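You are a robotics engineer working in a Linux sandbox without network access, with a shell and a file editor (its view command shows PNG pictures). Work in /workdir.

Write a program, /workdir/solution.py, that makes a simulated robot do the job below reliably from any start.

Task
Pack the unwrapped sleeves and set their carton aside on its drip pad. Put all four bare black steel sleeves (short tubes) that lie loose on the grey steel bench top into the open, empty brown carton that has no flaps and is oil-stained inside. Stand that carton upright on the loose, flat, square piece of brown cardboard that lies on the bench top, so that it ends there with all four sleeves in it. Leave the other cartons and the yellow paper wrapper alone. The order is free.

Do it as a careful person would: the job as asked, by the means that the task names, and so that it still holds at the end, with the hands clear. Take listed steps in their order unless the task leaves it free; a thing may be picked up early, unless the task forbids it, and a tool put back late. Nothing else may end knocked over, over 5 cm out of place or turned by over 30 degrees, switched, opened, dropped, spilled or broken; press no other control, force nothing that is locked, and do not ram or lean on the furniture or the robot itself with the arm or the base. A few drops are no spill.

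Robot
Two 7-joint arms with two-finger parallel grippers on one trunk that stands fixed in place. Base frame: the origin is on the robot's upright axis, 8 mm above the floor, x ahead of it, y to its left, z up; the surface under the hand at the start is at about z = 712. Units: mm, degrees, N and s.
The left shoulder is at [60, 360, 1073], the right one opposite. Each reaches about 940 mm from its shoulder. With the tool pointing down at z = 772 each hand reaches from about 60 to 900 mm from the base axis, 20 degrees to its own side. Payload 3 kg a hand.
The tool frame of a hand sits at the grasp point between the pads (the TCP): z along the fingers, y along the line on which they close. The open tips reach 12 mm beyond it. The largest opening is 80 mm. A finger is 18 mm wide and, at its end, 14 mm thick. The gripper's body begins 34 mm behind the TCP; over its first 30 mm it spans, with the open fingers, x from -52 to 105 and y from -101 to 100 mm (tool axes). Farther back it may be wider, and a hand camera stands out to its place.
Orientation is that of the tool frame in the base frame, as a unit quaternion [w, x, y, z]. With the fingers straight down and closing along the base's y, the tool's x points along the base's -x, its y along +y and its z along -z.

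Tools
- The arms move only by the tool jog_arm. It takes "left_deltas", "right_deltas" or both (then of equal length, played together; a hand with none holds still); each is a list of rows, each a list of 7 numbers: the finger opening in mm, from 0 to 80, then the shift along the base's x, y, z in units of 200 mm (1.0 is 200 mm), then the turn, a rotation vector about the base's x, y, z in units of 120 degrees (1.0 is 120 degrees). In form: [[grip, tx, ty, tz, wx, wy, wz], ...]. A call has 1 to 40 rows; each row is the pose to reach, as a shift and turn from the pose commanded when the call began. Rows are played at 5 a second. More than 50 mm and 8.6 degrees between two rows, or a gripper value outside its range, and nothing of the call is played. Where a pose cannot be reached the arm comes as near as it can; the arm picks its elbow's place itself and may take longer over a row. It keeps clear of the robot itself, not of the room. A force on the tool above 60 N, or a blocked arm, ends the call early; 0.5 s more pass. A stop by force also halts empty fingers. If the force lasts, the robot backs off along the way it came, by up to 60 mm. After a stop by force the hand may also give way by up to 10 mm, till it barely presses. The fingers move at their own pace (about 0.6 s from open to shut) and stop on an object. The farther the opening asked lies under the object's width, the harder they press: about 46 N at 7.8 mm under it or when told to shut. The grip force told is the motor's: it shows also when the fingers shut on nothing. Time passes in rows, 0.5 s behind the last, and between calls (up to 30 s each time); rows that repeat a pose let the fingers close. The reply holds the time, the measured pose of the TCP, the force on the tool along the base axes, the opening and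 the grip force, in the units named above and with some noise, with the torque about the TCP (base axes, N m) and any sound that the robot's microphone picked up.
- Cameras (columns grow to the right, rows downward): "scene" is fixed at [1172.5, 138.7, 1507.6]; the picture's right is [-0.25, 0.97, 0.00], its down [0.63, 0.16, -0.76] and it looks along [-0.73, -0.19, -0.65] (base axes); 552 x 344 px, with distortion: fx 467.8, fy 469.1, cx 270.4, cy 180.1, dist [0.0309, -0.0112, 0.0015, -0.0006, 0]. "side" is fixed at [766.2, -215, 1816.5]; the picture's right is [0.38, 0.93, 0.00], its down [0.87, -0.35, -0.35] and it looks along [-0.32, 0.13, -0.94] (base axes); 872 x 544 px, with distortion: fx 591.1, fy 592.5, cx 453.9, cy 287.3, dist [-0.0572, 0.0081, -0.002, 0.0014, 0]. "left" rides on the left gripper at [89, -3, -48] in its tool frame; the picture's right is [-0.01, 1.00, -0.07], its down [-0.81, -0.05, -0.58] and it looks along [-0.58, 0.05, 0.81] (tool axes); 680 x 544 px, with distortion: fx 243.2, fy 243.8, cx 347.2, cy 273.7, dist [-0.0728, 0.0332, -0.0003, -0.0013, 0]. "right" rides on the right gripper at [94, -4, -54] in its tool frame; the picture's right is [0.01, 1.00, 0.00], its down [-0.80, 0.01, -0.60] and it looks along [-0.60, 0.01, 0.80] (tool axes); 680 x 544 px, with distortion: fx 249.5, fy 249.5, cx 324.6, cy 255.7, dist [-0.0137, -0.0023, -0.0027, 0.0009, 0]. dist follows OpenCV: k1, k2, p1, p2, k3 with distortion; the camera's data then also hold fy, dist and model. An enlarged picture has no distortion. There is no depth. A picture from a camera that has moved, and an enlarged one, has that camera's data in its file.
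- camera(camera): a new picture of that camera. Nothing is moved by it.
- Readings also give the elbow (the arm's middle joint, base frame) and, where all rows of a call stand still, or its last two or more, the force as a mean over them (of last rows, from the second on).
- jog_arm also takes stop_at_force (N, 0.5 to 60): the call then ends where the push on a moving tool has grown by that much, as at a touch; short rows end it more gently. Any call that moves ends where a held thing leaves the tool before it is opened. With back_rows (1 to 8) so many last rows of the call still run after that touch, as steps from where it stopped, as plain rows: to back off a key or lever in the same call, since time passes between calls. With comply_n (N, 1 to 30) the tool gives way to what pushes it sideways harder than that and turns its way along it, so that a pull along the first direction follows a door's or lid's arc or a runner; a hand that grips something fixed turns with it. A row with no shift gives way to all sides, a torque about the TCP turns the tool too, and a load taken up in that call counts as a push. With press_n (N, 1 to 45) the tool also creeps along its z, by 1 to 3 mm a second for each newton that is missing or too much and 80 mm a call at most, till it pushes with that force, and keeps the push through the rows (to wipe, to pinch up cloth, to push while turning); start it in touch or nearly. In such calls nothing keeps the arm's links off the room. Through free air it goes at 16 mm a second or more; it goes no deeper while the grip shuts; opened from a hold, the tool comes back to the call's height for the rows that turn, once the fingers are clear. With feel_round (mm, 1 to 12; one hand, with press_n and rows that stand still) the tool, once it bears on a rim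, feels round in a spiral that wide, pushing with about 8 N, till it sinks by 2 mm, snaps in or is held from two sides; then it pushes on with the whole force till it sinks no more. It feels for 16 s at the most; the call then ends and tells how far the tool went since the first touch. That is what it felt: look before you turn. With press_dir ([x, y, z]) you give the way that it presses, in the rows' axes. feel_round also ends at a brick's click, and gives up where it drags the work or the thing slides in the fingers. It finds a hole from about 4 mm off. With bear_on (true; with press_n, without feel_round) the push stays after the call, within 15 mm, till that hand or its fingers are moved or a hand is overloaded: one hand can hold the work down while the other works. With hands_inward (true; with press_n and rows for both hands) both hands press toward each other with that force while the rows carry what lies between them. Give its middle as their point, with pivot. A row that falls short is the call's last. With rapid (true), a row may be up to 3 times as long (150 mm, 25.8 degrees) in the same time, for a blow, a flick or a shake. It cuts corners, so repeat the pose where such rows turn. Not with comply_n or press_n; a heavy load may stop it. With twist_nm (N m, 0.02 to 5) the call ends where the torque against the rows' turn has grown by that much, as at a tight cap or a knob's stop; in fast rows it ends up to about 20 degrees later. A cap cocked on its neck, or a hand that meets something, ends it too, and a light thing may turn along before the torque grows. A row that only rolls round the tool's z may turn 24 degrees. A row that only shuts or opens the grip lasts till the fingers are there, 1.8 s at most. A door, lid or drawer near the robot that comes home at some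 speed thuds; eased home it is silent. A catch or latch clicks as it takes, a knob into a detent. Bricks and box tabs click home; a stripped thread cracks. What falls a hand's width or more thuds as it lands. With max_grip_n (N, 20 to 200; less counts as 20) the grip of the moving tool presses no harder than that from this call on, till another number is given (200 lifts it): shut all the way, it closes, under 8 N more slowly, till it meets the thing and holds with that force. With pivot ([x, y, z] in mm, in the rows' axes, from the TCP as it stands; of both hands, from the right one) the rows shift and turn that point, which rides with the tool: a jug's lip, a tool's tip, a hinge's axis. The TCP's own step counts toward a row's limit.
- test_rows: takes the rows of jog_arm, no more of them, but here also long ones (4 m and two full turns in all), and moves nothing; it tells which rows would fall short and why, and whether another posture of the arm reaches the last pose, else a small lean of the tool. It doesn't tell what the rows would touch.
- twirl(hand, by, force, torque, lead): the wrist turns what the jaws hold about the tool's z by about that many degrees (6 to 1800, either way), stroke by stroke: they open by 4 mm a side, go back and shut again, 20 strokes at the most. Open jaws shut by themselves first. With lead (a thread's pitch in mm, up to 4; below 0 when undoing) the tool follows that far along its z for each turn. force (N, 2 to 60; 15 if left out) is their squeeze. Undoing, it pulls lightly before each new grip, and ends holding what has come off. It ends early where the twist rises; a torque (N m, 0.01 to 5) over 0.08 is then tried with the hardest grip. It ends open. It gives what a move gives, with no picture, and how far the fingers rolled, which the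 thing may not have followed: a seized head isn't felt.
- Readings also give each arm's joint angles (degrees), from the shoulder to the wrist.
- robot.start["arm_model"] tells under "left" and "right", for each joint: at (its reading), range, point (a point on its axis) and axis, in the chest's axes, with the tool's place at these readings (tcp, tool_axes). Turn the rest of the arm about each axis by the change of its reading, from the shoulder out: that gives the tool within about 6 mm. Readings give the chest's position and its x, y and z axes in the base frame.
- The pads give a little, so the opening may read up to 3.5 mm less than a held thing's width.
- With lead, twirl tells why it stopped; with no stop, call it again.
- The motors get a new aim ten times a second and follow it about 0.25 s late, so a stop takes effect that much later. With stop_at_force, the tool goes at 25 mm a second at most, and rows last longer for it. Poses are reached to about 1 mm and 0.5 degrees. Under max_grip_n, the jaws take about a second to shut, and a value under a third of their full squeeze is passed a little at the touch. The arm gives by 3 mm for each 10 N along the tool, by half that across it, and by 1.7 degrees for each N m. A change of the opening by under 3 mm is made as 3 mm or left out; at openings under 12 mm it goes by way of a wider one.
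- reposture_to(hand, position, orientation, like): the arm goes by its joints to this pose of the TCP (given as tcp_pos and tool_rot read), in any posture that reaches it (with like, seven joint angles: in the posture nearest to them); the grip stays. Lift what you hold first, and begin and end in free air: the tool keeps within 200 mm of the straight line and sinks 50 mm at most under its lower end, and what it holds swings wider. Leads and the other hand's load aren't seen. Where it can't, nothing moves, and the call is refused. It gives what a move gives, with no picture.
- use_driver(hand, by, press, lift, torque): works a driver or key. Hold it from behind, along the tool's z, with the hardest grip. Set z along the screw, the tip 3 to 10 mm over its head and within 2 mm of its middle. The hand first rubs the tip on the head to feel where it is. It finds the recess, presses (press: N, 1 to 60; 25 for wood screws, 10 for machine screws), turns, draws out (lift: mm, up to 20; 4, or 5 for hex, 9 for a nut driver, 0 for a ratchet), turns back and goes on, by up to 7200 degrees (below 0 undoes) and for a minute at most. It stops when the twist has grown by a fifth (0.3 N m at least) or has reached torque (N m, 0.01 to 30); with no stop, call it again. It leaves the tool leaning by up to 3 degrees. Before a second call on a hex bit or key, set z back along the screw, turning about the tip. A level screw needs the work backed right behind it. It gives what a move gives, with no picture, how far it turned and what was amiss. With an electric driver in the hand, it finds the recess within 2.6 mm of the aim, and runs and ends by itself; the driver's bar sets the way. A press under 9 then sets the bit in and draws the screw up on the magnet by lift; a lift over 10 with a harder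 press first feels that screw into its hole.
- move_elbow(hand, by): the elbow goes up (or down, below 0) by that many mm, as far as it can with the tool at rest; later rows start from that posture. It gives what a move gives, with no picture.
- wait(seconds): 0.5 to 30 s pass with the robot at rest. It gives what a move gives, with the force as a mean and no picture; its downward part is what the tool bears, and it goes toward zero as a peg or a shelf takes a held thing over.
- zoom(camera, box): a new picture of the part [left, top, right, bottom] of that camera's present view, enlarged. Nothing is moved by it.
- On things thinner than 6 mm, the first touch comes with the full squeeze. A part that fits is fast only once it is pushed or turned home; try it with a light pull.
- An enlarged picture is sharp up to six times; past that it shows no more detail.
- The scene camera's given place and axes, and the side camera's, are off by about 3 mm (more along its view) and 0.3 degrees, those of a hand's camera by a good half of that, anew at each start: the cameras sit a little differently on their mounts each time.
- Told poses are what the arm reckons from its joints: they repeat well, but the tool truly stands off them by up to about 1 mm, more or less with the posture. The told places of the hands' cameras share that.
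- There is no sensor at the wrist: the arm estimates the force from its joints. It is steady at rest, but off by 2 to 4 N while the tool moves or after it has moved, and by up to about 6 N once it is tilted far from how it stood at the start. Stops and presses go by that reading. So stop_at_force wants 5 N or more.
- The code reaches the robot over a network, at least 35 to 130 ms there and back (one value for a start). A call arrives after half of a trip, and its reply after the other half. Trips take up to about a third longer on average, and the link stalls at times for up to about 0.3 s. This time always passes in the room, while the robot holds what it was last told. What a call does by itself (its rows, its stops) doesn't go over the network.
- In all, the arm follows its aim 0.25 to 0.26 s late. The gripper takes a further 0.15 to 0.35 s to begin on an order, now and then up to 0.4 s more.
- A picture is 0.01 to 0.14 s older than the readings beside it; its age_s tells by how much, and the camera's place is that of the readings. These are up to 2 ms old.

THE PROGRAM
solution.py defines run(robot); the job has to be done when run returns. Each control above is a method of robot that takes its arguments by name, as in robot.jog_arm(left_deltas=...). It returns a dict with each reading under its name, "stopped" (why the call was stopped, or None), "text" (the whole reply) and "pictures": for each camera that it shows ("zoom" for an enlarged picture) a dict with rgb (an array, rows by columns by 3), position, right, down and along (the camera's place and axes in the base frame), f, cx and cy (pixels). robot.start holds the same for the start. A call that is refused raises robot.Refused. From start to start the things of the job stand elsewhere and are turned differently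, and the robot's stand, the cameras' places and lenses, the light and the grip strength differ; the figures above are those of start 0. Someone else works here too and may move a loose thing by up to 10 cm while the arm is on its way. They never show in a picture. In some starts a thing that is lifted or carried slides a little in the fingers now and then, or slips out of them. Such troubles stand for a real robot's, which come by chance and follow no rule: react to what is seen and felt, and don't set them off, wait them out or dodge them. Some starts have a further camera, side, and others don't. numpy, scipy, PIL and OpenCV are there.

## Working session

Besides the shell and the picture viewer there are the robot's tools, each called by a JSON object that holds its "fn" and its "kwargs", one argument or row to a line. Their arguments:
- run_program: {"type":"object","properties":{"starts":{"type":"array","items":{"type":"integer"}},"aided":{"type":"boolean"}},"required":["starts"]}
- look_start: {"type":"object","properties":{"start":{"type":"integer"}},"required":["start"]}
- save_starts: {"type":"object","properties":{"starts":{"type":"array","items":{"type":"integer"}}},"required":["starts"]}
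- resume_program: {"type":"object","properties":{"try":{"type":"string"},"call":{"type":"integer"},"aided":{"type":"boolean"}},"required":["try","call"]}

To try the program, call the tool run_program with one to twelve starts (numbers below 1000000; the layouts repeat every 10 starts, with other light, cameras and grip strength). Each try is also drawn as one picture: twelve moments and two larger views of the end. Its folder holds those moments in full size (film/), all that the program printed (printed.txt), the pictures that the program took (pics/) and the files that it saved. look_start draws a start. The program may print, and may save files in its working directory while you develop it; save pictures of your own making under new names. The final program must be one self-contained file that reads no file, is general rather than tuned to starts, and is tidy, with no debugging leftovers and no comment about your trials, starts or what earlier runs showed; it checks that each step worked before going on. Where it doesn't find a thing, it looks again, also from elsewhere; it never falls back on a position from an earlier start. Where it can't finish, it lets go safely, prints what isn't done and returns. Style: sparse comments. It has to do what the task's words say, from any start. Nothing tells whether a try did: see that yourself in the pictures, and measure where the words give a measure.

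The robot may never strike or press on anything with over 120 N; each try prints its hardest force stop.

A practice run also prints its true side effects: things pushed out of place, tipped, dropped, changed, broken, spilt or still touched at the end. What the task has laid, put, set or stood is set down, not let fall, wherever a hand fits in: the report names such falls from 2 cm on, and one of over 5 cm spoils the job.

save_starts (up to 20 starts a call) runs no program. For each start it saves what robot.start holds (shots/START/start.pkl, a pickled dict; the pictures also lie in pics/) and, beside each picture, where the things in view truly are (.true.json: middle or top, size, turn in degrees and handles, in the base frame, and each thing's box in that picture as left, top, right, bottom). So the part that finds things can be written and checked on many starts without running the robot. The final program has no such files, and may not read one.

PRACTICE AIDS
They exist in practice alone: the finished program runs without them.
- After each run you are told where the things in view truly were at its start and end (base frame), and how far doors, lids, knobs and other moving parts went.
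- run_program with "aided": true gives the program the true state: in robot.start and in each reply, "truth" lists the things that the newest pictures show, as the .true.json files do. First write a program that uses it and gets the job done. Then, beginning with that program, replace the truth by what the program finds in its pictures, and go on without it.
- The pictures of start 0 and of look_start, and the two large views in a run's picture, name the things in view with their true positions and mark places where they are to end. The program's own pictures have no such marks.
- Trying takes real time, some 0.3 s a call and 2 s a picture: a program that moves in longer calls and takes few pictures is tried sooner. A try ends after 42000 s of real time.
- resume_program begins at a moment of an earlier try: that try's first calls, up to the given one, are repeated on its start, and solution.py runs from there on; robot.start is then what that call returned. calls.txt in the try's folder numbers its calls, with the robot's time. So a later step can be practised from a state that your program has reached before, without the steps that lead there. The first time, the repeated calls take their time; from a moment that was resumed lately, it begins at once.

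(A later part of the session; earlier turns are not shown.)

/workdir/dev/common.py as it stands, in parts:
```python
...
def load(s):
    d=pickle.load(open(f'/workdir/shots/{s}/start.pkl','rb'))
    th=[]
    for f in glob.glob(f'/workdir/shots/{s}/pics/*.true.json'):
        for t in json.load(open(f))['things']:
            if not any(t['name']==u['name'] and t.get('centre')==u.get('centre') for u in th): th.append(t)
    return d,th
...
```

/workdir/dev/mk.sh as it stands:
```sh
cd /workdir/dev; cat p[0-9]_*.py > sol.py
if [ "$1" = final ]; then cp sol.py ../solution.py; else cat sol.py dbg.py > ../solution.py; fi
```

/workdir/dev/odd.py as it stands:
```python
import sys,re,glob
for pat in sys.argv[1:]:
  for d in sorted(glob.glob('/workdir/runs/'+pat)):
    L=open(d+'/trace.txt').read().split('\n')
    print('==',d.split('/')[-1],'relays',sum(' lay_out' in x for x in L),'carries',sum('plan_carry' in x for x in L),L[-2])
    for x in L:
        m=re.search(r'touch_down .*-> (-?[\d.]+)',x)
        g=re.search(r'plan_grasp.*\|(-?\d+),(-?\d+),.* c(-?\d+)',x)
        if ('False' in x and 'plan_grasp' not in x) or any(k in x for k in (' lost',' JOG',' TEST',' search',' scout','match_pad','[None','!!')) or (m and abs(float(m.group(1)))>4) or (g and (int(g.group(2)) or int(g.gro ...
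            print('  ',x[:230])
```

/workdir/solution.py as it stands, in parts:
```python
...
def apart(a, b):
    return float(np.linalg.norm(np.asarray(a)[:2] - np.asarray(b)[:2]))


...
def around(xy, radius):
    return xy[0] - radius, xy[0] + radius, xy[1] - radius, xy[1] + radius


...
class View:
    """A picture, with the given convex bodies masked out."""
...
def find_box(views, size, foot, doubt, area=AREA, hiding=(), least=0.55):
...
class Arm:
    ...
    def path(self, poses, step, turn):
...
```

{"fn": "run_program", "kwargs": {
  "starts": [130,131,132,133,134,135,136,137,138,139],
  "aided": true
}}

```text
start 130: the program ran to its end; ended at 378 s after 165 calls; force stops 0; side effects: none; picture: runs/030_start130/film.png
truly, at the start (base frame, mm): steel sleeve middle [447.0, 319.0, 724.0], turned 2.0 degrees; empty carton middle [558.0, -23.0, 769.0], turned -178.0 degrees; steel sleeve middle [345.0, 112.0, 724.0], turned -6.0 degrees; steel sleeve middle [644.0, 166.0, 724.0], turned -92.0 degrees; steel sleeve middle [542.0, 164.0, 724.0], turned -53.0 degrees; cardboard pad middle [543.0, -351.0, 714.0], turned 178.0 degrees; flapped carton near flap middle [746.0, -25.0, 805.0], turned to 186.0 degrees (shut 0.0, open 186.0); flapped carton right flap middle [894.0, -144.0, 819.0], turned to 178.0 degrees (shut 0.0, open 178.0); crumpled plastic bag middle [902.0, -42.0, 834.0]
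truly, at the end (base frame, mm): steel sleeve middle [552.0, -312.0, 735.0], turned -94.0 degrees; empty carton middle [540.0, -364.0, 774.0], turned -95.0 degrees; steel sleeve middle [589.0, -357.0, 735.0], turned 37.0 degrees; steel sleeve middle [538.0, -416.0, 735.0], turned 113.0 degrees; steel sleeve middle [494.0, -336.0, 735.0], turned -44.0 degrees; cardboard pad middle [544.0, -356.0, 714.0], turned 176.0 degrees
truly, parts that move: flapped carton near flap turns from 0 (shut) to 186 (open) degrees: 186 at the start, 186 to 186 on the way, 186 at the end; flapped carton right flap turns from 0 (shut) to 178 (open) degrees: 178 at the start, 178 to 178 on the way, 178 at the end; flapped carton left flap turns from 0 (shut) to 130 (open) degrees: 130 at the start, 130 to 130 on the way, 130 at the end
Done: the carton stands on its pad with all four sleeves in it.

start 131: the program ran to its end; ended at 429 s after 183 calls; force stops 0; side effects: none; picture: runs/030_start131/film.png
truly, at the start (base frame, mm): steel sleeve middle [580.0, 196.0, 739.0], turned 1.0 degrees; empty carton middle [592.0, -12.0, 785.0], turned 112.0 degrees; steel sleeve middle [458.0, 370.0, 739.0], turned -123.0 degrees; steel sleeve middle [726.0, 361.0, 739.0], turned 147.0 degrees; steel sleeve middle [570.0, 431.0, 739.0], turned -175.0 degrees; cardboard pad middle [690.0, -348.0, 730.0], turned 176.0 degrees
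truly, at the end (base frame, mm): steel sleeve middle [643.0, -334.0, 750.0], turned 136.0 degrees; empty carton middle [692.0, -349.0, 790.0], turned 86.0 degrees; steel sleeve middle [745.0, -333.0, 750.0], turned -144.0 degrees; steel sleeve middle [706.0, -398.0, 750.0], turned -69.0 degrees; steel sleeve middle [693.0, -298.0, 750.0], turned 86.0 degrees; cardboard pad middle [691.0, -350.0, 730.0], turned 176.0 degrees
truly, parts that move: flapped carton near flap turns from 0 (shut) to 186 (open) degrees: 186 at the start, 186 to 186 on the way, 186 at the end; flapped carton left flap turns from 0 (shut) to 130 (open) degrees: 130 at the start, 130 to 130 on the way, 130 at the end; flapped carton right flap turns from 0 (shut) to 178 (open) degrees: 178 at the start, 178 to 178 on the way, 178 at the end
Done: the carton stands on its pad with all four sleeves in it.

start 132: the program ran to its end; ended at 369 s after 161 calls; force stops 0; side effects: none; picture: runs/030_start132/film.png
truly, at the start (base frame, mm): steel sleeve middle [571.0, 101.0, 733.0], turned 95.0 degrees; empty carton middle [533.0, -107.0, 779.0], turned -4.0 degrees; steel sleeve middle [657.0, 370.0, 733.0], turned 23.0 degrees; steel sleeve middle [667.0, 142.0, 733.0], turned -172.0 degrees; steel sleeve middle [571.0, 290.0, 733.0], turned -169.0 degrees; cardboard pad middle [482.0, -372.0, 724.0], turned -114.0 degrees; flapped carton near flap middle [801.0, -67.0, 815.0], turned to 186.0 degrees (shut 0.0, open 186.0)
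truly, at the end (base frame, mm): steel sleeve middle [443.0, -331.0, 744.0], turned 131.0 degrees; empty carton middle [482.0, -370.0, 784.0], turned -24.0 degrees; steel sleeve middle [526.0, -397.0, 744.0], turned 156.0 degrees; steel sleeve middle [474.0, -414.0, 744.0], turned 111.0 degrees; steel sleeve middle [520.0, -336.0, 744.0], turned 27.0 degrees; cardboard pad middle [482.0, -372.0, 724.0], turned -114.0 degrees
truly, parts that move: flapped carton near flap turns from 0 (shut) to 186 (open) degrees: 186 at the start, 186 to 186 on the way, 186 at the end; flapped carton left flap turns from 0 (shut) to 130 (open) degrees: 130 at the start, 130 to 130 on the way, 130 at the end; flapped carton right flap turns from 0 (shut) to 178 (open) degrees: 178 at the start, 178 to 178 on the way, 178 at the end
Done: the carton stands on its pad with all four sleeves in it.

start 133: the program ran to its end; ended at 363 s after 161 calls; force stops 0; side effects: none; picture: runs/030_start133/film.png
truly, at the start (base frame, mm): steel sleeve middle [386.0, 306.0, 732.0], turned -166.0 degrees; empty carton middle [408.0, -39.0, 777.0], turned 93.0 degrees; steel sleeve middle [508.0, 398.0, 732.0], turned 105.0 degrees; steel sleeve middle [550.0, 125.0, 732.0], turned 104.0 degrees; steel sleeve middle [586.0, 325.0, 732.0], turned 131.0 degrees; cardboard pad middle [410.0, -395.0, 722.0], turned 34.0 degrees; flapped carton near flap middle [744.0, -31.0, 814.0], turned to 186.0 degrees (shut 0.0, open 186.0)
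truly, at the end (base frame, mm): steel sleeve middle [400.0, -340.0, 743.0], turned -80.0 degrees; empty carton middle [411.0, -395.0, 782.0], turned 124.0 degrees; steel sleeve middle [434.0, -440.0, 743.0], turned -55.0 degrees; steel sleeve middle [377.0, -430.0, 743.0], turned -105.0 degrees; steel sleeve middle [463.0, -388.0, 743.0], turned -6.0 degrees; cardboard pad middle [409.0, -394.0, 722.0], turned 35.0 degrees
truly, parts that move: flapped carton near flap turns from 0 (shut) to 186 (open) degrees: 186 at the start, 186 to 186 on the way, 186 at the end; flapped carton left flap turns from 0 (shut) to 130 (open) degrees: 130 at the start, 130 to 130 on the way, 130 at the end; flapped carton right flap turns from 0 (shut) to 178 (open) degrees: 178 at the start, 178 to 178 on the way, 178 at the end
Done: the carton stands on its pad with all four sleeves in it.

start 134: the program ran to its end; ended at 378 s after 165 calls; force stops 0; side effects: none; picture: runs/030_start134/film.png
truly, at the start (base frame, mm): steel sleeve middle [615.0, 131.0, 727.0], turned 135.0 degrees; empty carton middle [427.0, -66.0, 772.0], turned -103.0 degrees; steel sleeve middle [309.0, 278.0, 727.0], turned -94.0 degrees; steel sleeve middle [463.0, 398.0, 727.0], turned -26.0 degrees; steel sleeve middle [526.0, 476.0, 727.0], turned -114.0 degrees; cardboard pad middle [519.0, -369.0, 717.0], turned 97.0 degrees; flapped carton near flap middle [742.0, 26.0, 809.0], turned to 186.0 degrees (shut 0.0, open 186.0); flapped carton right flap middle [896.0, -84.0, 822.0], turned to 178.0 degrees (shut 0.0, open 178.0); crumpled plastic bag middle [898.0, 19.0, 837.0]
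truly, at the end (base frame, mm): steel sleeve middle [496.0, -321.0, 738.0], turned -43.0 degrees; empty carton middle [520.0, -368.0, 777.0], turned -173.0 degrees; steel sleeve middle [553.0, -415.0, 738.0], turned 137.0 degrees; steel sleeve middle [473.0, -376.0, 738.0], turned -13.0 degrees; steel sleeve middle [566.0, -352.0, 738.0], turned -153.0 degrees; cardboard pad middle [518.0, -370.0, 717.0], turned 97.0 degrees
truly, parts that move: flapped carton near flap turns from 0 (shut) to 186 (open) degrees: 186 at the start, 186 to 186 on the way, 186 at the end; flapped carton right flap turns from 0 (shut) to 178 (open) degrees: 178 at the start, 178 to 178 on the way, 178 at the end; flapped carton left flap turns from 0 (shut) to 130 (open) degrees: 130 at the start, 130 to 130 on the way, 130 at the end
Done: the carton stands on its pad with all four sleeves in it.

start 135: the program ran to its end; ended at 318 s after 143 calls; force stops 0; side effects: none; picture: runs/030_start135/film.png
truly, at the start (base frame, mm): steel sleeve middle [399.0, -128.0, 722.0], turned 89.0 degrees; empty carton middle [598.0, -148.0, 768.0], turned -18.0 degrees; steel sleeve middle [540.0, 370.0, 722.0], turned -149.0 degrees; steel sleeve middle [554.0, 241.0, 722.0], turned -84.0 degrees; steel sleeve middle [654.0, 85.0, 722.0], turned 148.0 degrees; cardboard pad middle [583.0, -419.0, 713.0], turned 164.0 degrees; flapped carton near flap middle [789.0, -130.0, 804.0], turned to 186.0 degrees (shut 0.0, open 186.0)
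truly, at the end (base frame, mm): steel sleeve middle [585.0, -471.0, 734.0], turned -80.0 degrees; empty carton middle [581.0, -418.0, 773.0], turned 74.0 degrees; steel sleeve middle [592.0, -370.0, 733.0], turned -106.0 degrees; steel sleeve middle [539.0, -394.0, 734.0], turned -56.0 degrees; steel sleeve middle [633.0, -413.0, 734.0], turned -156.0 degrees; cardboard pad middle [583.0, -418.0, 713.0], turned 164.0 degrees
truly, parts that move: flapped carton near flap turns from 0 (shut) to 186 (open) degrees: 186 at the start, 186 to 186 on the way, 186 at the end; flapped carton left flap turns from 0 (shut) to 130 (open) degrees: 130 at the start, 130 to 130 on the way, 130 at the end; flapped carton right flap turns from 0 (shut) to 178 (open) degrees: 178 at the start, 178 to 178 on the way, 178 at the end
Done: the carton stands on its pad with all four sleeves in it.

start 136: the program ran to its end; ended at 425 s after 193 calls; force stops 0; side effects: none; picture: runs/030_start136/film.png
truly, at the start (base frame, mm): steel sleeve middle [404.0, 179.0, 736.0], turned -170.0 degrees; empty carton middle [558.0, -43.0, 781.0], turned -49.0 degrees; steel sleeve middle [701.0, 361.0, 736.0], turned 125.0 degrees; steel sleeve middle [650.0, 240.0, 736.0], turned 145.0 degrees; steel sleeve middle [530.0, 476.0, 736.0], turned -96.0 degrees; cardboard pad middle [598.0, -367.0, 726.0], turned 26.0 degrees
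truly, at the end (base frame, mm): steel sleeve middle [570.0, -407.0, 746.0], turned 72.0 degrees; empty carton middle [600.0, -369.0, 786.0], turned -64.0 degrees; steel sleeve middle [571.0, -332.0, 747.0], turned 131.0 degrees; steel sleeve middle [629.0, -328.0, 747.0], turned 72.0 degrees; steel sleeve middle [621.0, -409.0, 747.0], turned 116.0 degrees; cardboard pad middle [598.0, -367.0, 726.0], turned 26.0 degrees
truly, parts that move: flapped carton near flap turns from 0 (shut) to 186 (open) degrees: 186 at the start, 186 to 186 on the way, 186 at the end; flapped carton left flap turns from 0 (shut) to 130 (open) degrees: 130 at the start, 130 to 130 on the way, 130 at the end; flapped carton right flap turns from 0 (shut) to 178 (open) degrees: 178 at the start, 178 to 178 on the way, 178 at the end
Done: the carton stands on its pad with all four sleeves in it.

start 137: the program ran to its end; ended at 408 s after 182 calls; force stops 0; side effects: none; picture: runs/030_start137/film.png
truly, at the start (base frame, mm): steel sleeve middle [375.0, 369.0, 727.0], turned 97.0 degrees; empty carton middle [512.0, -47.0, 773.0], turned 156.0 degrees; steel sleeve middle [628.0, 287.0, 727.0], turned 21.0 degrees; steel sleeve middle [355.0, 181.0, 727.0], turned -161.0 degrees; steel sleeve middle [639.0, 378.0, 727.0], turned -40.0 degrees; cardboard pad middle [493.0, -372.0, 718.0], turned -31.0 degrees; flapped carton near flap middle [770.0, 28.0, 809.0], turned to 186.0 degrees (shut 0.0, open 186.0); flapped carton right flap middle [924.0, -82.0, 822.0], turned to 178.0 degrees (shut 0.0, open 178.0); crumpled plastic bag middle [926.0, 21.0, 837.0]
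truly, at the end (base frame, mm): steel sleeve middle [438.0, -365.0, 738.0], turned -171.0 degrees; empty carton middle [492.0, -371.0, 778.0], turned -121.0 degrees; steel sleeve middle [499.0, -316.0, 738.0], turned 84.0 degrees; steel sleeve middle [541.0, -377.0, 738.0], turned -171.0 degrees; steel sleeve middle [480.0, -419.0, 738.0], turned 79.0 degrees; cardboard pad middle [495.0, -379.0, 718.0], turned -32.0 degrees
truly, parts that move: flapped carton near flap turns from 0 (shut) to 186 (open) degrees: 186 at the start, 186 to 186 on the way, 186 at the end; flapped carton right flap turns from 0 (shut) to 178 (open) degrees: 178 at the start, 178 to 178 on the way, 178 at the end; flapped carton left flap turns from 0 (shut) to 130 (open) degrees: 130 at the start, 130 to 130 on the way, 130 at the end
Done: the carton stands on its pad with all four sleeves in it.

start 138: the program ran to its end; ended at 337 s after 147 calls; force stops 0; side effects: none; picture: runs/030_start138/film.png
truly, at the start (base frame, mm): steel sleeve middle [351.0, -48.0, 725.0], turned -172.0 degrees; empty carton middle [536.0, -99.0, 770.0], turned 5.0 degrees; steel sleeve middle [453.0, 286.0, 725.0], turned -172.0 degrees; steel sleeve middle [664.0, 319.0, 725.0], turned 10.0 degrees; steel sleeve middle [405.0, 118.0, 725.0], turned -142.0 degrees; cardboard pad middle [638.0, -442.0, 715.0], turned -126.0 degrees; flapped carton near flap middle [748.0, -91.0, 806.0], turned to 186.0 degrees (shut 0.0, open 186.0)
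truly, at the end (base frame, mm): steel sleeve middle [656.0, -394.0, 736.0], turned 95.0 degrees; empty carton middle [639.0, -442.0, 775.0], turned -36.0 degrees; steel sleeve middle [619.0, -490.0, 736.0], turned 94.0 degrees; steel sleeve middle [675.0, -472.0, 736.0], turned 170.0 degrees; steel sleeve middle [600.0, -408.0, 736.0], turned -36.0 degrees; cardboard pad middle [640.0, -444.0, 715.0], turned -126.0 degrees
truly, parts that move: flapped carton near flap turns from 0 (shut) to 186 (open) degrees: 186 at the start, 186 to 186 on the way, 186 at the end; flapped carton left flap turns from 0 (shut) to 130 (open) degrees: 130 at the start, 130 to 130 on the way, 130 at the end; flapped carton right flap turns from 0 (shut) to 178 (open) degrees: 178 at the start, 178 to 178 on the way, 178 at the end; lined carton right flap turns from 0 (shut) to 256 (open) degrees: 256 at the start, 256 to 256 on the way, 256 at the end
Done: the carton stands on its pad with all four sleeves in it.

start 139: the program ran to its end; ended at 345 s after 153 calls; force stops 0; side effects: none; picture: runs/030_start139/film.png
truly, at the start (base frame, mm): steel sleeve middle [469.0, 193.0, 741.0], turned 71.0 degrees; empty carton middle [606.0, -186.0, 786.0], turned -5.0 degrees; steel sleeve middle [447.0, 313.0, 741.0], turned 11.0 degrees; steel sleeve middle [693.0, 272.0, 741.0], turned -2.0 degrees; steel sleeve middle [617.0, -4.0, 741.0], turned 138.0 degrees; cardboard pad middle [484.0, -468.0, 731.0], turned -165.0 degrees; flapped carton near flap middle [796.0, -101.0, 822.0], turned to 186.0 degrees (shut 0.0, open 186.0)
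truly, at the end (base frame, mm): steel sleeve middle [527.0, -435.0, 751.0], turned 56.0 degrees; empty carton middle [487.0, -468.0, 791.0], turned -75.0 degrees; steel sleeve middle [478.0, -417.0, 751.0], turned 105.0 degrees; steel sleeve middle [434.0, -460.0, 751.0], turned -25.0 degrees; steel sleeve middle [485.0, -517.0, 751.0], turned 80.0 degrees; cardboard pad middle [484.0, -468.0, 731.0], turned -165.0 degrees
truly, parts that move: flapped carton near flap turns from 0 (shut) to 186 (open) degrees: 186 at the start, 186 to 186 on the way, 186 at the end; flapped carton left flap turns from 0 (shut) to 130 (open) degrees: 130 at the start, 130 to 130 on the way, 130 at the end; flapped carton right flap turns from 0 (shut) to 178 (open) degrees: 178 at the start, 178 to 178 on the way, 178 at the end
Done: the carton stands on its pad with all four sleeves in it.
```

```bash
cd /workdir/dev && sh mk.sh final; python3 odd.py '030_*' | grep -v "carton_shifted  -> False" | cut -c1-240; echo; for d in ../runs/030_*; do echo "$d $(grep -c '<genexpr>' $d/trace.txt) $(grep -o 'carton_shifted.*' $d/trace.txt | awk '{print $3}' | tr '\n' ' ')"; done
```

```text
== 030_start130 relays 2 carries 1 cpu 58
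== 030_start131 relays 3 carries 1 cpu 58
   146 scout [ <726,361,148 z727>] -> None 
   146 plan_grasp  -> G(l P(726,361,744|-62,46,0) d0 o64 c25) 
== 030_start132 relays 2 carries 1 cpu 52
== 030_start133 relays 2 carries 1 cpu 53
   160 touch_down [r 746.00] -> 4.80 
== 030_start134 relays 2 carries 1 cpu 52
   285 scout [ <527,478,68 z717>] -> None 
   285 plan_grasp  -> G(l P(518,454,731|-112,20,0) d-25 o50 c27) 
== 030_start135 relays 1 carries 1 cpu 48
== 030_start136 relays 3 carries 2 cpu 58
   238 scout [ <702,359,124 z727>] -> None 
   238 plan_grasp  -> G(l P(715,338,740|-56,20,0) d-25 o50 c24) 
== 030_start137 relays 3 carries 1 cpu 58
   57 touch_down [r 811.07] -> 31.53 
   189 touch_down [r 741.30] -> 5.50 
   304 scout [ <638,378,140 z715>] -> None 
   304 plan_grasp  -> G(l P(651,367,732|-56,34,0) d-16 o56 c26) 
   401 match_pad  -> <496,-384,58 z717> 
== 030_start138 relays 1 carries 1 cpu 50
   107 touch_down [r 738.80] -> 5.60 
   241 scout [ <666,318,10 z712>] -> None 
   241 plan_grasp  -> G(l P(642,314,728|10,-12,0) d25 o50 c26) 
== 030_start139 relays 1 carries 2 cpu 49

../runs/030_start130 2 False False 
../runs/030_start131 2 False False 
../runs/030_start132 2 False False 
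../runs/030_start133 2 False False 
../runs/030_start134 2 False False 
../runs/030_start135 2 False False 
../runs/030_start136 3 True False False 
../runs/030_start137 2 False False 
../runs/030_start138 2 False False 
../runs/030_start139 3 True False False 
```

```bash
cd /workdir/dev && sh mk.sh final && cmp sol.py ../solution.py && cp ../solution.py good_031.py && wc -l ../solution.py && ! grep -n "truth\|open(\|development\|pickle" ../solution.py
```

```text
1365 ../solution.py
```

{"fn": "run_program", "kwargs": {
  "starts": [140,141,142,143,144,145,146,147,148,149]
}}

```text
start 140: the program ran to its end; ended at 366 s after 161 calls; force stops 0; side effects: none; picture: runs/031_start140/film.png
truly, at the start (base frame, mm): steel sleeve middle [447.0, 319.0, 724.0], turned 2.0 degrees; empty carton middle [558.0, -23.0, 769.0], turned -178.0 degrees; steel sleeve middle [345.0, 112.0, 724.0], turned -6.0 degrees; steel sleeve middle [644.0, 166.0, 724.0], turned -92.0 degrees; steel sleeve middle [542.0, 164.0, 724.0], turned -53.0 degrees; cardboard pad middle [543.0, -351.0, 714.0], turned 178.0 degrees; flapped carton near flap middle [746.0, -25.0, 805.0], turned to 186.0 degrees (shut 0.0, open 186.0)
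truly, at the end (base frame, mm): steel sleeve middle [545.0, -400.0, 735.0], turned 88.0 degrees; empty carton middle [545.0, -348.0, 774.0], turned -92.0 degrees; steel sleeve middle [590.0, -360.0, 735.0], turned -42.0 degrees; steel sleeve middle [541.0, -298.0, 735.0], turned -92.0 degrees; steel sleeve middle [497.0, -336.0, 735.0], turned -42.0 degrees; cardboard pad middle [543.0, -351.0, 714.0], turned 178.0 degrees
truly, parts that move: flapped carton near flap turns from 0 (shut) to 186 (open) degrees: 186 at the start, 186 to 186 on the way, 186 at the end; flapped carton left flap turns from 0 (shut) to 130 (open) degrees: 130 at the start, 130 to 130 on the way, 130 at the end; flapped carton right flap turns from 0 (shut) to 178 (open) degrees: 178 at the start, 178 to 178 on the way, 178 at the end
Done: the carton stands on its pad with all four sleeves in it.

start 141: the program ran to its end; ended at 422 s after 193 calls; force stops 0; side effects: none; picture: runs/031_start141/film.png
truly, at the start (base frame, mm): steel sleeve middle [580.0, 196.0, 739.0], turned 1.0 degrees; empty carton middle [592.0, -12.0, 785.0], turned 112.0 degrees; steel sleeve middle [458.0, 370.0, 739.0], turned -123.0 degrees; steel sleeve middle [726.0, 361.0, 739.0], turned 147.0 degrees; steel sleeve middle [570.0, 431.0, 739.0], turned -175.0 degrees; cardboard pad middle [690.0, -348.0, 730.0], turned 176.0 degrees; flapped carton near flap middle [825.0, 0.0, 821.0], turned to 186.0 degrees (shut 0.0, open 186.0)
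truly, at the end (base frame, mm): steel sleeve middle [642.0, -333.0, 750.0], turned 136.0 degrees; empty carton middle [689.0, -347.0, 790.0], turned 86.0 degrees; steel sleeve middle [742.0, -331.0, 750.0], turned -144.0 degrees; steel sleeve middle [705.0, -398.0, 750.0], turned -69.0 degrees; steel sleeve middle [691.0, -295.0, 750.0], turned 86.0 degrees; cardboard pad middle [690.0, -348.0, 730.0], turned 176.0 degrees
truly, parts that move: flapped carton near flap turns from 0 (shut) to 186 (open) degrees: 186 at the start, 186 to 186 on the way, 186 at the end; flapped carton left flap turns from 0 (shut) to 130 (open) degrees: 130 at the start, 130 to 130 on the way, 130 at the end; flapped carton right flap turns from 0 (shut) to 178 (open) degrees: 178 at the start, 178 to 178 on the way, 178 at the end
Done: the carton stands on its pad with all four sleeves in it.

start 142: the program ran to its end; ended at 402 s after 179 calls; force stops 0; side effects: none; picture: runs/031_start142/film.png
truly, at the start (base frame, mm): steel sleeve middle [571.0, 101.0, 733.0], turned 95.0 degrees; empty carton middle [533.0, -107.0, 779.0], turned -4.0 degrees; steel sleeve middle [657.0, 370.0, 733.0], turned 23.0 degrees; steel sleeve middle [667.0, 142.0, 733.0], turned -172.0 degrees; steel sleeve middle [571.0, 290.0, 733.0], turned -169.0 degrees; cardboard pad middle [482.0, -372.0, 724.0], turned -114.0 degrees; flapped carton near flap middle [801.0, -67.0, 815.0], turned to 186.0 degrees (shut 0.0, open 186.0); flapped carton right flap middle [943.0, -192.0, 828.0], turned to 178.0 degrees (shut 0.0, open 178.0); crumpled plastic bag middle [956.0, -91.0, 843.0]
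truly, at the end (base frame, mm): steel sleeve middle [487.0, -424.0, 744.0], turned -70.0 degrees; empty carton middle [482.0, -373.0, 784.0], turned -24.0 degrees; steel sleeve middle [527.0, -391.0, 744.0], turned 156.0 degrees; steel sleeve middle [440.0, -353.0, 744.0], turned 126.0 degrees; steel sleeve middle [512.0, -341.0, 744.0], turned 21.0 degrees; cardboard pad middle [483.0, -373.0, 724.0], turned -114.0 degrees
truly, parts that move: flapped carton near flap turns from 0 (shut) to 186 (open) degrees: 186 at the start, 186 to 186 on the way, 186 at the end; flapped carton right flap turns from 0 (shut) to 178 (open) degrees: 178 at the start, 178 to 178 on the way, 178 at the end; flapped carton left flap turns from 0 (shut) to 130 (open) degrees: 130 at the start, 130 to 130 on the way, 130 at the end
Done: the carton stands on its pad with all four sleeves in it.

start 143: the program ran to its end; ended at 371 s after 171 calls; force stops 0; side effects: none; picture: runs/031_start143/film.png
truly, at the start (base frame, mm): steel sleeve middle [386.0, 306.0, 732.0], turned -166.0 degrees; empty carton middle [408.0, -39.0, 777.0], turned 93.0 degrees; steel sleeve middle [508.0, 398.0, 732.0], turned 105.0 degrees; steel sleeve middle [550.0, 125.0, 732.0], turned 104.0 degrees; steel sleeve middle [586.0, 325.0, 732.0], turned 131.0 degrees; cardboard pad middle [409.0, -395.0, 722.0], turned 34.0 degrees; flapped carton near flap middle [744.0, -31.0, 814.0], turned to 186.0 degrees (shut 0.0, open 186.0); flapped carton right flap middle [882.0, -161.0, 827.0], turned to 178.0 degrees (shut 0.0, open 178.0); crumpled plastic bag middle [897.0, -60.0, 842.0]; flapped carton left flap middle [903.0, 53.0, 848.0], turned to 130.0 degrees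 (shut 0.0, open 130.0)
truly, at the end (base frame, mm): steel sleeve middle [399.0, -344.0, 743.0], turned -81.0 degrees; empty carton middle [410.0, -394.0, 782.0], turned 124.0 degrees; steel sleeve middle [463.0, -384.0, 743.0], turned -6.0 degrees; steel sleeve middle [375.0, -431.0, 743.0], turned -106.0 degrees; steel sleeve middle [436.0, -436.0, 743.0], turned -26.0 degrees; cardboard pad middle [409.0, -395.0, 722.0], turned 34.0 degrees
truly, parts that move: flapped carton near flap turns from 0 (shut) to 186 (open) degrees: 186 at the start, 186 to 186 on the way, 186 at the end; flapped carton right flap turns from 0 (shut) to 178 (open) degrees: 178 at the start, 178 to 178 on the way, 178 at the end; flapped carton left flap turns from 0 (shut) to 130 (open) degrees: 130 at the start, 130 to 130 on the way, 130 at the end
Done: the carton stands on its pad with all four sleeves in it.

start 144: the program ran to its end; ended at 372 s after 165 calls; force stops 0; side effects: none; picture: runs/031_start144/film.png
truly, at the start (base frame, mm): steel sleeve middle [615.0, 131.0, 727.0], turned 135.0 degrees; empty carton middle [427.0, -66.0, 772.0], turned -103.0 degrees; steel sleeve middle [309.0, 278.0, 727.0], turned -94.0 degrees; steel sleeve middle [463.0, 398.0, 727.0], turned -26.0 degrees; steel sleeve middle [526.0, 476.0, 727.0], turned -114.0 degrees; cardboard pad middle [519.0, -369.0, 717.0], turned 97.0 degrees; flapped carton near flap middle [742.0, 26.0, 809.0], turned to 186.0 degrees (shut 0.0, open 186.0); flapped carton right flap middle [896.0, -84.0, 822.0], turned to 178.0 degrees (shut 0.0, open 178.0); crumpled plastic bag middle [898.0, 19.0, 837.0]
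truly, at the end (base frame, mm): steel sleeve middle [549.0, -415.0, 738.0], turned 137.0 degrees; empty carton middle [523.0, -368.0, 777.0], turned -173.0 degrees; steel sleeve middle [573.0, -361.0, 738.0], turned -173.0 degrees; steel sleeve middle [496.0, -321.0, 738.0], turned -43.0 degrees; steel sleeve middle [471.0, -379.0, 738.0], turned 7.0 degrees; cardboard pad middle [518.0, -369.0, 717.0], turned 97.0 degrees
truly, parts that move: flapped carton near flap turns from 0 (shut) to 186 (open) degrees: 186 at the start, 186 to 186 on the way, 186 at the end; flapped carton right flap turns from 0 (shut) to 178 (open) degrees: 178 at the start, 178 to 178 on the way, 178 at the end; flapped carton left flap turns from 0 (shut) to 130 (open) degrees: 130 at the start, 130 to 130 on the way, 130 at the end; lined carton right flap turns from 0 (shut) to 256 (open) degrees: 256 at the start, 256 to 256 on the way, 256 at the end; lined carton near flap turns from 0 (shut) to 186 (open) degrees: 186 at the start, 186 to 186 on the way, 186 at the end
Done: the carton stands on its pad with all four sleeves in it.

start 145: the program ran to its end; ended at 316 s after 143 calls; force stops 0; side effects: none; picture: runs/031_start145/film.png
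truly, at the start (base frame, mm): steel sleeve middle [399.0, -128.0, 722.0], turned 89.0 degrees; empty carton middle [598.0, -148.0, 768.0], turned -18.0 degrees; steel sleeve middle [540.0, 370.0, 722.0], turned -149.0 degrees; steel sleeve middle [554.0, 241.0, 722.0], turned -84.0 degrees; steel sleeve middle [654.0, 85.0, 722.0], turned 148.0 degrees; cardboard pad middle [583.0, -419.0, 713.0], turned 164.0 degrees; flapped carton near flap middle [789.0, -130.0, 804.0], turned to 186.0 degrees (shut 0.0, open 186.0); flapped carton right flap middle [916.0, -271.0, 817.0], turned to 178.0 degrees (shut 0.0, open 178.0)
truly, at the end (base frame, mm): steel sleeve middle [625.0, -451.0, 734.0], turned -57.0 degrees; empty carton middle [583.0, -416.0, 773.0], turned 73.0 degrees; steel sleeve middle [603.0, -369.0, 733.0], turned -107.0 degrees; steel sleeve middle [543.0, -381.0, 734.0], turned -57.0 degrees; steel sleeve middle [565.0, -462.0, 734.0], turned 69.0 degrees; cardboard pad middle [583.0, -419.0, 713.0], turned 164.0 degrees
truly, parts that move: flapped carton near flap turns from 0 (shut) to 186 (open) degrees: 186 at the start, 186 to 186 on the way, 186 at the end; flapped carton right flap turns from 0 (shut) to 178 (open) degrees: 178 at the start, 178 to 178 on the way, 178 at the end; flapped carton left flap turns from 0 (shut) to 130 (open) degrees: 130 at the start, 130 to 130 on the way, 130 at the end
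Done: the carton stands on its pad with all four sleeves in it.

start 146: the program ran to its end; ended at 402 s after 183 calls; force stops 0; side effects: none; picture: runs/031_start146/film.png
truly, at the start (base frame, mm): steel sleeve middle [404.0, 179.0, 736.0], turned -170.0 degrees; empty carton middle [558.0, -43.0, 781.0], turned -49.0 degrees; steel sleeve middle [701.0, 361.0, 736.0], turned 125.0 degrees; steel sleeve middle [650.0, 240.0, 736.0], turned 145.0 degrees; steel sleeve middle [530.0, 476.0, 736.0], turned -96.0 degrees; cardboard pad middle [598.0, -367.0, 726.0], turned 26.0 degrees
truly, at the end (base frame, mm): steel sleeve middle [604.0, -419.0, 747.0], turned 91.0 degrees; empty carton middle [599.0, -369.0, 786.0], turned -64.0 degrees; steel sleeve middle [545.0, -380.0, 747.0], turned 167.0 degrees; steel sleeve middle [638.0, -340.0, 747.0], turned 66.0 degrees; steel sleeve middle [587.0, -322.0, 747.0], turned -78.0 degrees; cardboard pad middle [598.0, -367.0, 726.0], turned 26.0 degrees
truly, parts that move: flapped carton near flap turns from 0 (shut) to 186 (open) degrees: 186 at the start, 186 to 186 on the way, 186 at the end; flapped carton left flap turns from 0 (shut) to 130 (open) degrees: 130 at the start, 130 to 130 on the way, 130 at the end; flapped carton right flap turns from 0 (shut) to 178 (open) degrees: 178 at the start, 178 to 178 on the way, 178 at the end
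Done: the carton stands on its pad with all four sleeves in it.

start 147: the program ran to its end; ended at 415 s after 183 calls; force stops 0; side effects: none; picture: runs/031_start147/film.png
truly, at the start (base frame, mm): steel sleeve middle [375.0, 369.0, 727.0], turned 97.0 degrees; empty carton middle [512.0, -47.0, 773.0], turned 156.0 degrees; steel sleeve middle [628.0, 287.0, 727.0], turned 21.0 degrees; steel sleeve middle [355.0, 181.0, 727.0], turned -161.0 degrees; steel sleeve middle [639.0, 378.0, 727.0], turned -40.0 degrees; cardboard pad middle [493.0, -372.0, 718.0], turned -31.0 degrees; flapped carton near flap middle [770.0, 28.0, 809.0], turned to 186.0 degrees (shut 0.0, open 186.0)
truly, at the end (base frame, mm): steel sleeve middle [521.0, -414.0, 738.0], turned -71.0 degrees; empty carton middle [493.0, -371.0, 778.0], turned -121.0 degrees; steel sleeve middle [445.0, -354.0, 738.0], turned -171.0 degrees; steel sleeve middle [523.0, -327.0, 738.0], turned -121.0 degrees; steel sleeve middle [461.0, -413.0, 738.0], turned 64.0 degrees; cardboard pad middle [493.0, -371.0, 718.0], turned -31.0 degrees
truly, parts that move: flapped carton near flap turns from 0 (shut) to 186 (open) degrees: 186 at the start, 186 to 186 on the way, 186 at the end; flapped carton left flap turns from 0 (shut) to 130 (open) degrees: 130 at the start, 130 to 130 on the way, 130 at the end; flapped carton right flap turns from 0 (shut) to 178 (open) degrees: 178 at the start, 178 to 178 on the way, 178 at the end
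Done: the carton stands on its pad with all four sleeves in it.

start 148: the program ran to its end; ended at 334 s after 147 calls; force stops 0; side effects: none; picture: runs/031_start148/film.png
truly, at the start (base frame, mm): steel sleeve middle [351.0, -48.0, 725.0], turned -172.0 degrees; empty carton middle [536.0, -99.0, 770.0], turned 5.0 degrees; steel sleeve middle [453.0, 286.0, 725.0], turned -172.0 degrees; steel sleeve middle [664.0, 319.0, 725.0], turned 10.0 degrees; steel sleeve middle [405.0, 118.0, 725.0], turned -142.0 degrees; cardboard pad middle [638.0, -442.0, 715.0], turned -126.0 degrees; flapped carton near flap middle [748.0, -91.0, 806.0], turned to 186.0 degrees (shut 0.0, open 186.0); flapped carton right flap middle [882.0, -225.0, 819.0], turned to 178.0 degrees (shut 0.0, open 178.0); crumpled plastic bag middle [901.0, -124.0, 835.0]; flapped carton left flap middle [910.0, -11.0, 841.0], turned to 130.0 degrees (shut 0.0, open 130.0)
truly, at the end (base frame, mm): steel sleeve middle [657.0, -395.0, 736.0], turned 94.0 degrees; empty carton middle [640.0, -440.0, 775.0], turned -36.0 degrees; steel sleeve middle [617.0, -488.0, 735.0], turned 93.0 degrees; steel sleeve middle [677.0, -474.0, 736.0], turned 144.0 degrees; steel sleeve middle [603.0, -406.0, 736.0], turned -36.0 degrees; cardboard pad middle [640.0, -444.0, 715.0], turned -126.0 degrees
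truly, parts that move: flapped carton near flap turns from 0 (shut) to 186 (open) degrees: 186 at the start, 186 to 186 on the way, 186 at the end; flapped carton right flap turns from 0 (shut) to 178 (open) degrees: 178 at the start, 178 to 178 on the way, 178 at the end; flapped carton left flap turns from 0 (shut) to 130 (open) degrees: 130 at the start, 130 to 130 on the way, 130 at the end; lined carton right flap turns from 0 (shut) to 256 (open) degrees: 256 at the start, 256 to 256 on the way, 256 at the end
Done: the carton stands on its pad with all four sleeves in it.

start 149: the program ran to its end; ended at 314 s after 143 calls; force stops 0; side effects: none; picture: runs/031_start149/film.png
truly, at the start (base frame, mm): steel sleeve middle [469.0, 193.0, 741.0], turned 71.0 degrees; empty carton middle [606.0, -186.0, 786.0], turned -5.0 degrees; steel sleeve middle [447.0, 313.0, 741.0], turned 11.0 degrees; steel sleeve middle [693.0, 272.0, 741.0], turned -2.0 degrees; steel sleeve middle [617.0, -4.0, 741.0], turned 138.0 degrees; cardboard pad middle [484.0, -468.0, 731.0], turned -165.0 degrees; flapped carton near flap middle [796.0, -101.0, 822.0], turned to 186.0 degrees (shut 0.0, open 186.0); flapped carton right flap middle [924.0, -241.0, 836.0], turned to 178.0 degrees (shut 0.0, open 178.0)
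truly, at the end (base frame, mm): steel sleeve middle [531.0, -442.0, 752.0], turned 55.0 degrees; empty carton middle [486.0, -468.0, 791.0], turned -76.0 degrees; steel sleeve middle [433.0, -457.0, 752.0], turned 155.0 degrees; steel sleeve middle [475.0, -420.0, 752.0], turned -45.0 degrees; steel sleeve middle [477.0, -521.0, 752.0], turned 79.0 degrees; cardboard pad middle [484.0, -468.0, 731.0], turned -165.0 degrees
truly, parts that move: flapped carton near flap turns from 0 (shut) to 186 (open) degrees: 186 at the start, 186 to 186 on the way, 186 at the end; flapped carton right flap turns from 0 (shut) to 178 (open) degrees: 178 at the start, 178 to 178 on the way, 178 at the end; flapped carton left flap turns from 0 (shut) to 130 (open) degrees: 130 at the start, 130 to 130 on the way, 130 at the end
Done: the carton stands on its pad with all four sleeves in it.
```

```bash
cd /workdir && cmp solution.py runs/031_start149/solution.py && echo same && for d in runs/031_*; do echo -n "${d: -3} "; awk '{printf "%s", substr($4,1,1)}' $d/calls.txt | sed -E 's/^jjcjcjcjjcjcjc/SURVEY /; s/tjcjcjjcjjjjjjjcjcjc/CARRY /; s/tjcjcjjcjc/REAPPROACH /; s/tjjcjjjjjcjjjjjjjjjc/PACK /g; s/tjjcjjjjtjjjjjjjc/RELAY /g'; echo; done; python3 - <<'E'
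import sys,glob,json,numpy as np,itertools
sys.path.insert(0,'/workdir')
from PIL import Image
import solution as S
def view(f):
    p=json.load(open(f[:-4]+'.json')); p['rgb']=np.array(Image.open(f).convert('RGB'))
    A=np.array([p[k] for k in ('right','down','along')]).T
    B=np.array([[0.01,1,0],[-0.8,0.01,-0.6],[-0.6,0.01,0.8]]).T
    R=A@np.linalg.inv(B); t=np.array(p['position'])-R@(94,-4,-54)
    parts=[((0,24),(-105,105),(-50,-30))]
    for s in (1,-1): parts+=[((-16,16),(s*20,s*62),(-14,20)),((-16,16),(s*20,s*75),(-40,-9))]
    return S.View(p,[np.array(list(itertools.product(*q)))@R.T+t for q in parts])
for d,xy,z in (('031_start141',(592.,-12),785),('031_start143',(408.,-39),777)):
    fs=[f for f in sorted(glob.glob(f'runs/{d}/pics/*right.png')) if not f.split('/')[-1].startswith('000')]
    b=S.find_box([view(f) for f in fs[4:6]],S.CARTON_SIZE,z-57.5,S.PLACE_ONLY,S.around(xy,330))
    print(d,xy,b and (b.xy.round(),round(S.apart(b.xy,xy))))
im=Image.new('RGB',(340*5,272*2))
for i,d in enumerate(sorted(glob.glob('runs/031_*'))):
    f=sorted(glob.glob(d+'/pics/*.png'))[-3]
    im.paste(Image.open(f).convert('RGB').crop((90,20,590,420)).resize((340,272)),(340*(i%5),272*(i//5)))
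im.save('dev/final_ends.png')
E
rm -rf /workdir/__pycache__
```

```text
same
140 SURVEY CARRY PACK jjcRELAY PACK jcPACK jjcRELAY PACK jcjcj
141 SURVEY REAPPROACH CARRY PACK jjcjcjcRELAY PACK jjcRELAY PACK jjcRELAY PACK jcjcj
142 SURVEY CARRY PACK jjcRELAY PACK jjcRELAY PACK jjcRELAY PACK jcjcj
143 SURVEY REAPPROACH CARRY PACK jcPACK jjcRELAY PACK jjcRELAY PACK jcjcj
144 SURVEY CARRY PACK jcPACK jjcRELAY PACK jjcjcjcRELAY PACK jcjcj
145 SURVEY CARRY PACK jcPACK jcPACK jjcRELAY PACK jcjcj
146 SURVEY CARRY PACK jjcRELAY PACK jjcjcjcRELAY PACK jjcRELAY PACK jcjcj
147 SURVEY CARRY PACK jjcRELAY PACK jjcRELAY PACK jjcjcjcRELAY PACK jcjcj
148 SURVEY CARRY PACK jcPACK jcPACK jjcjcjcRELAY PACK jcjcj
149 SURVEY CARRY PACK jcPACK jjcRELAY PACK jcPACK jcjcj
031_start141 (592.0, -12) (array([566.,  41.]), 59)
031_start143 (408.0, -39) (array([ 414., -114.]), 75)
```

View /workdir/dev/final_ends.png

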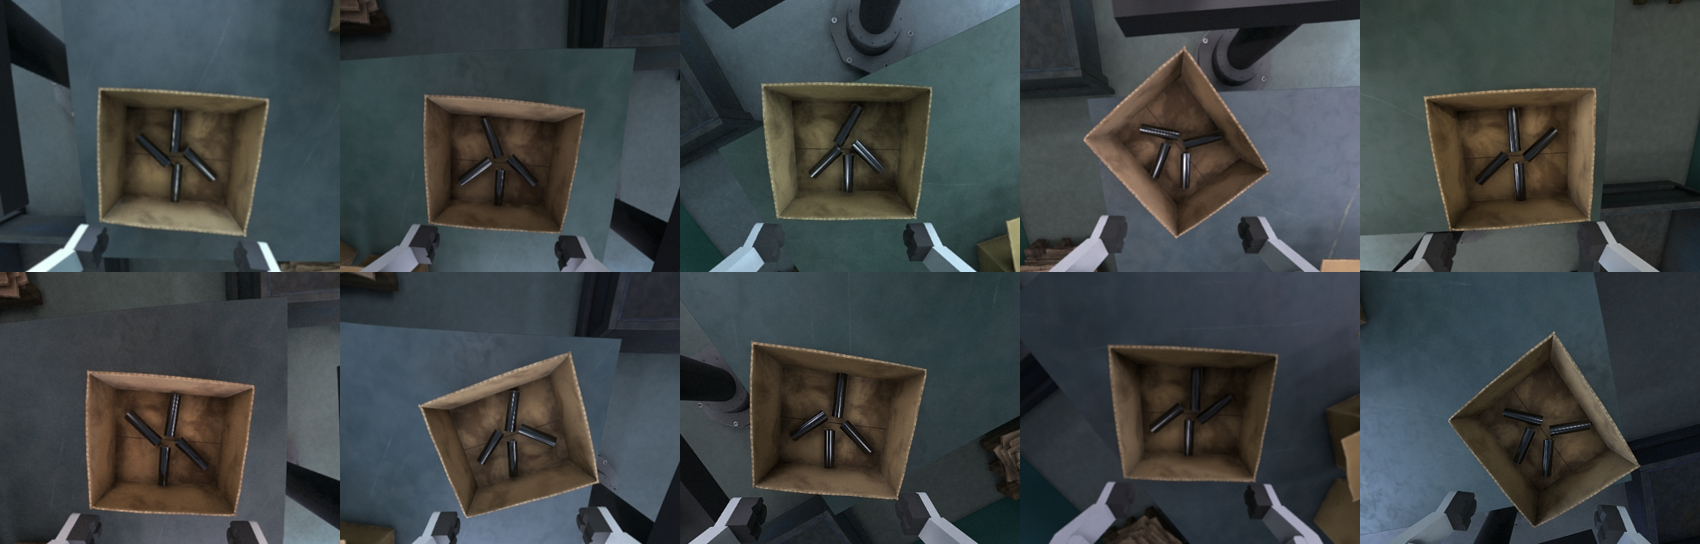

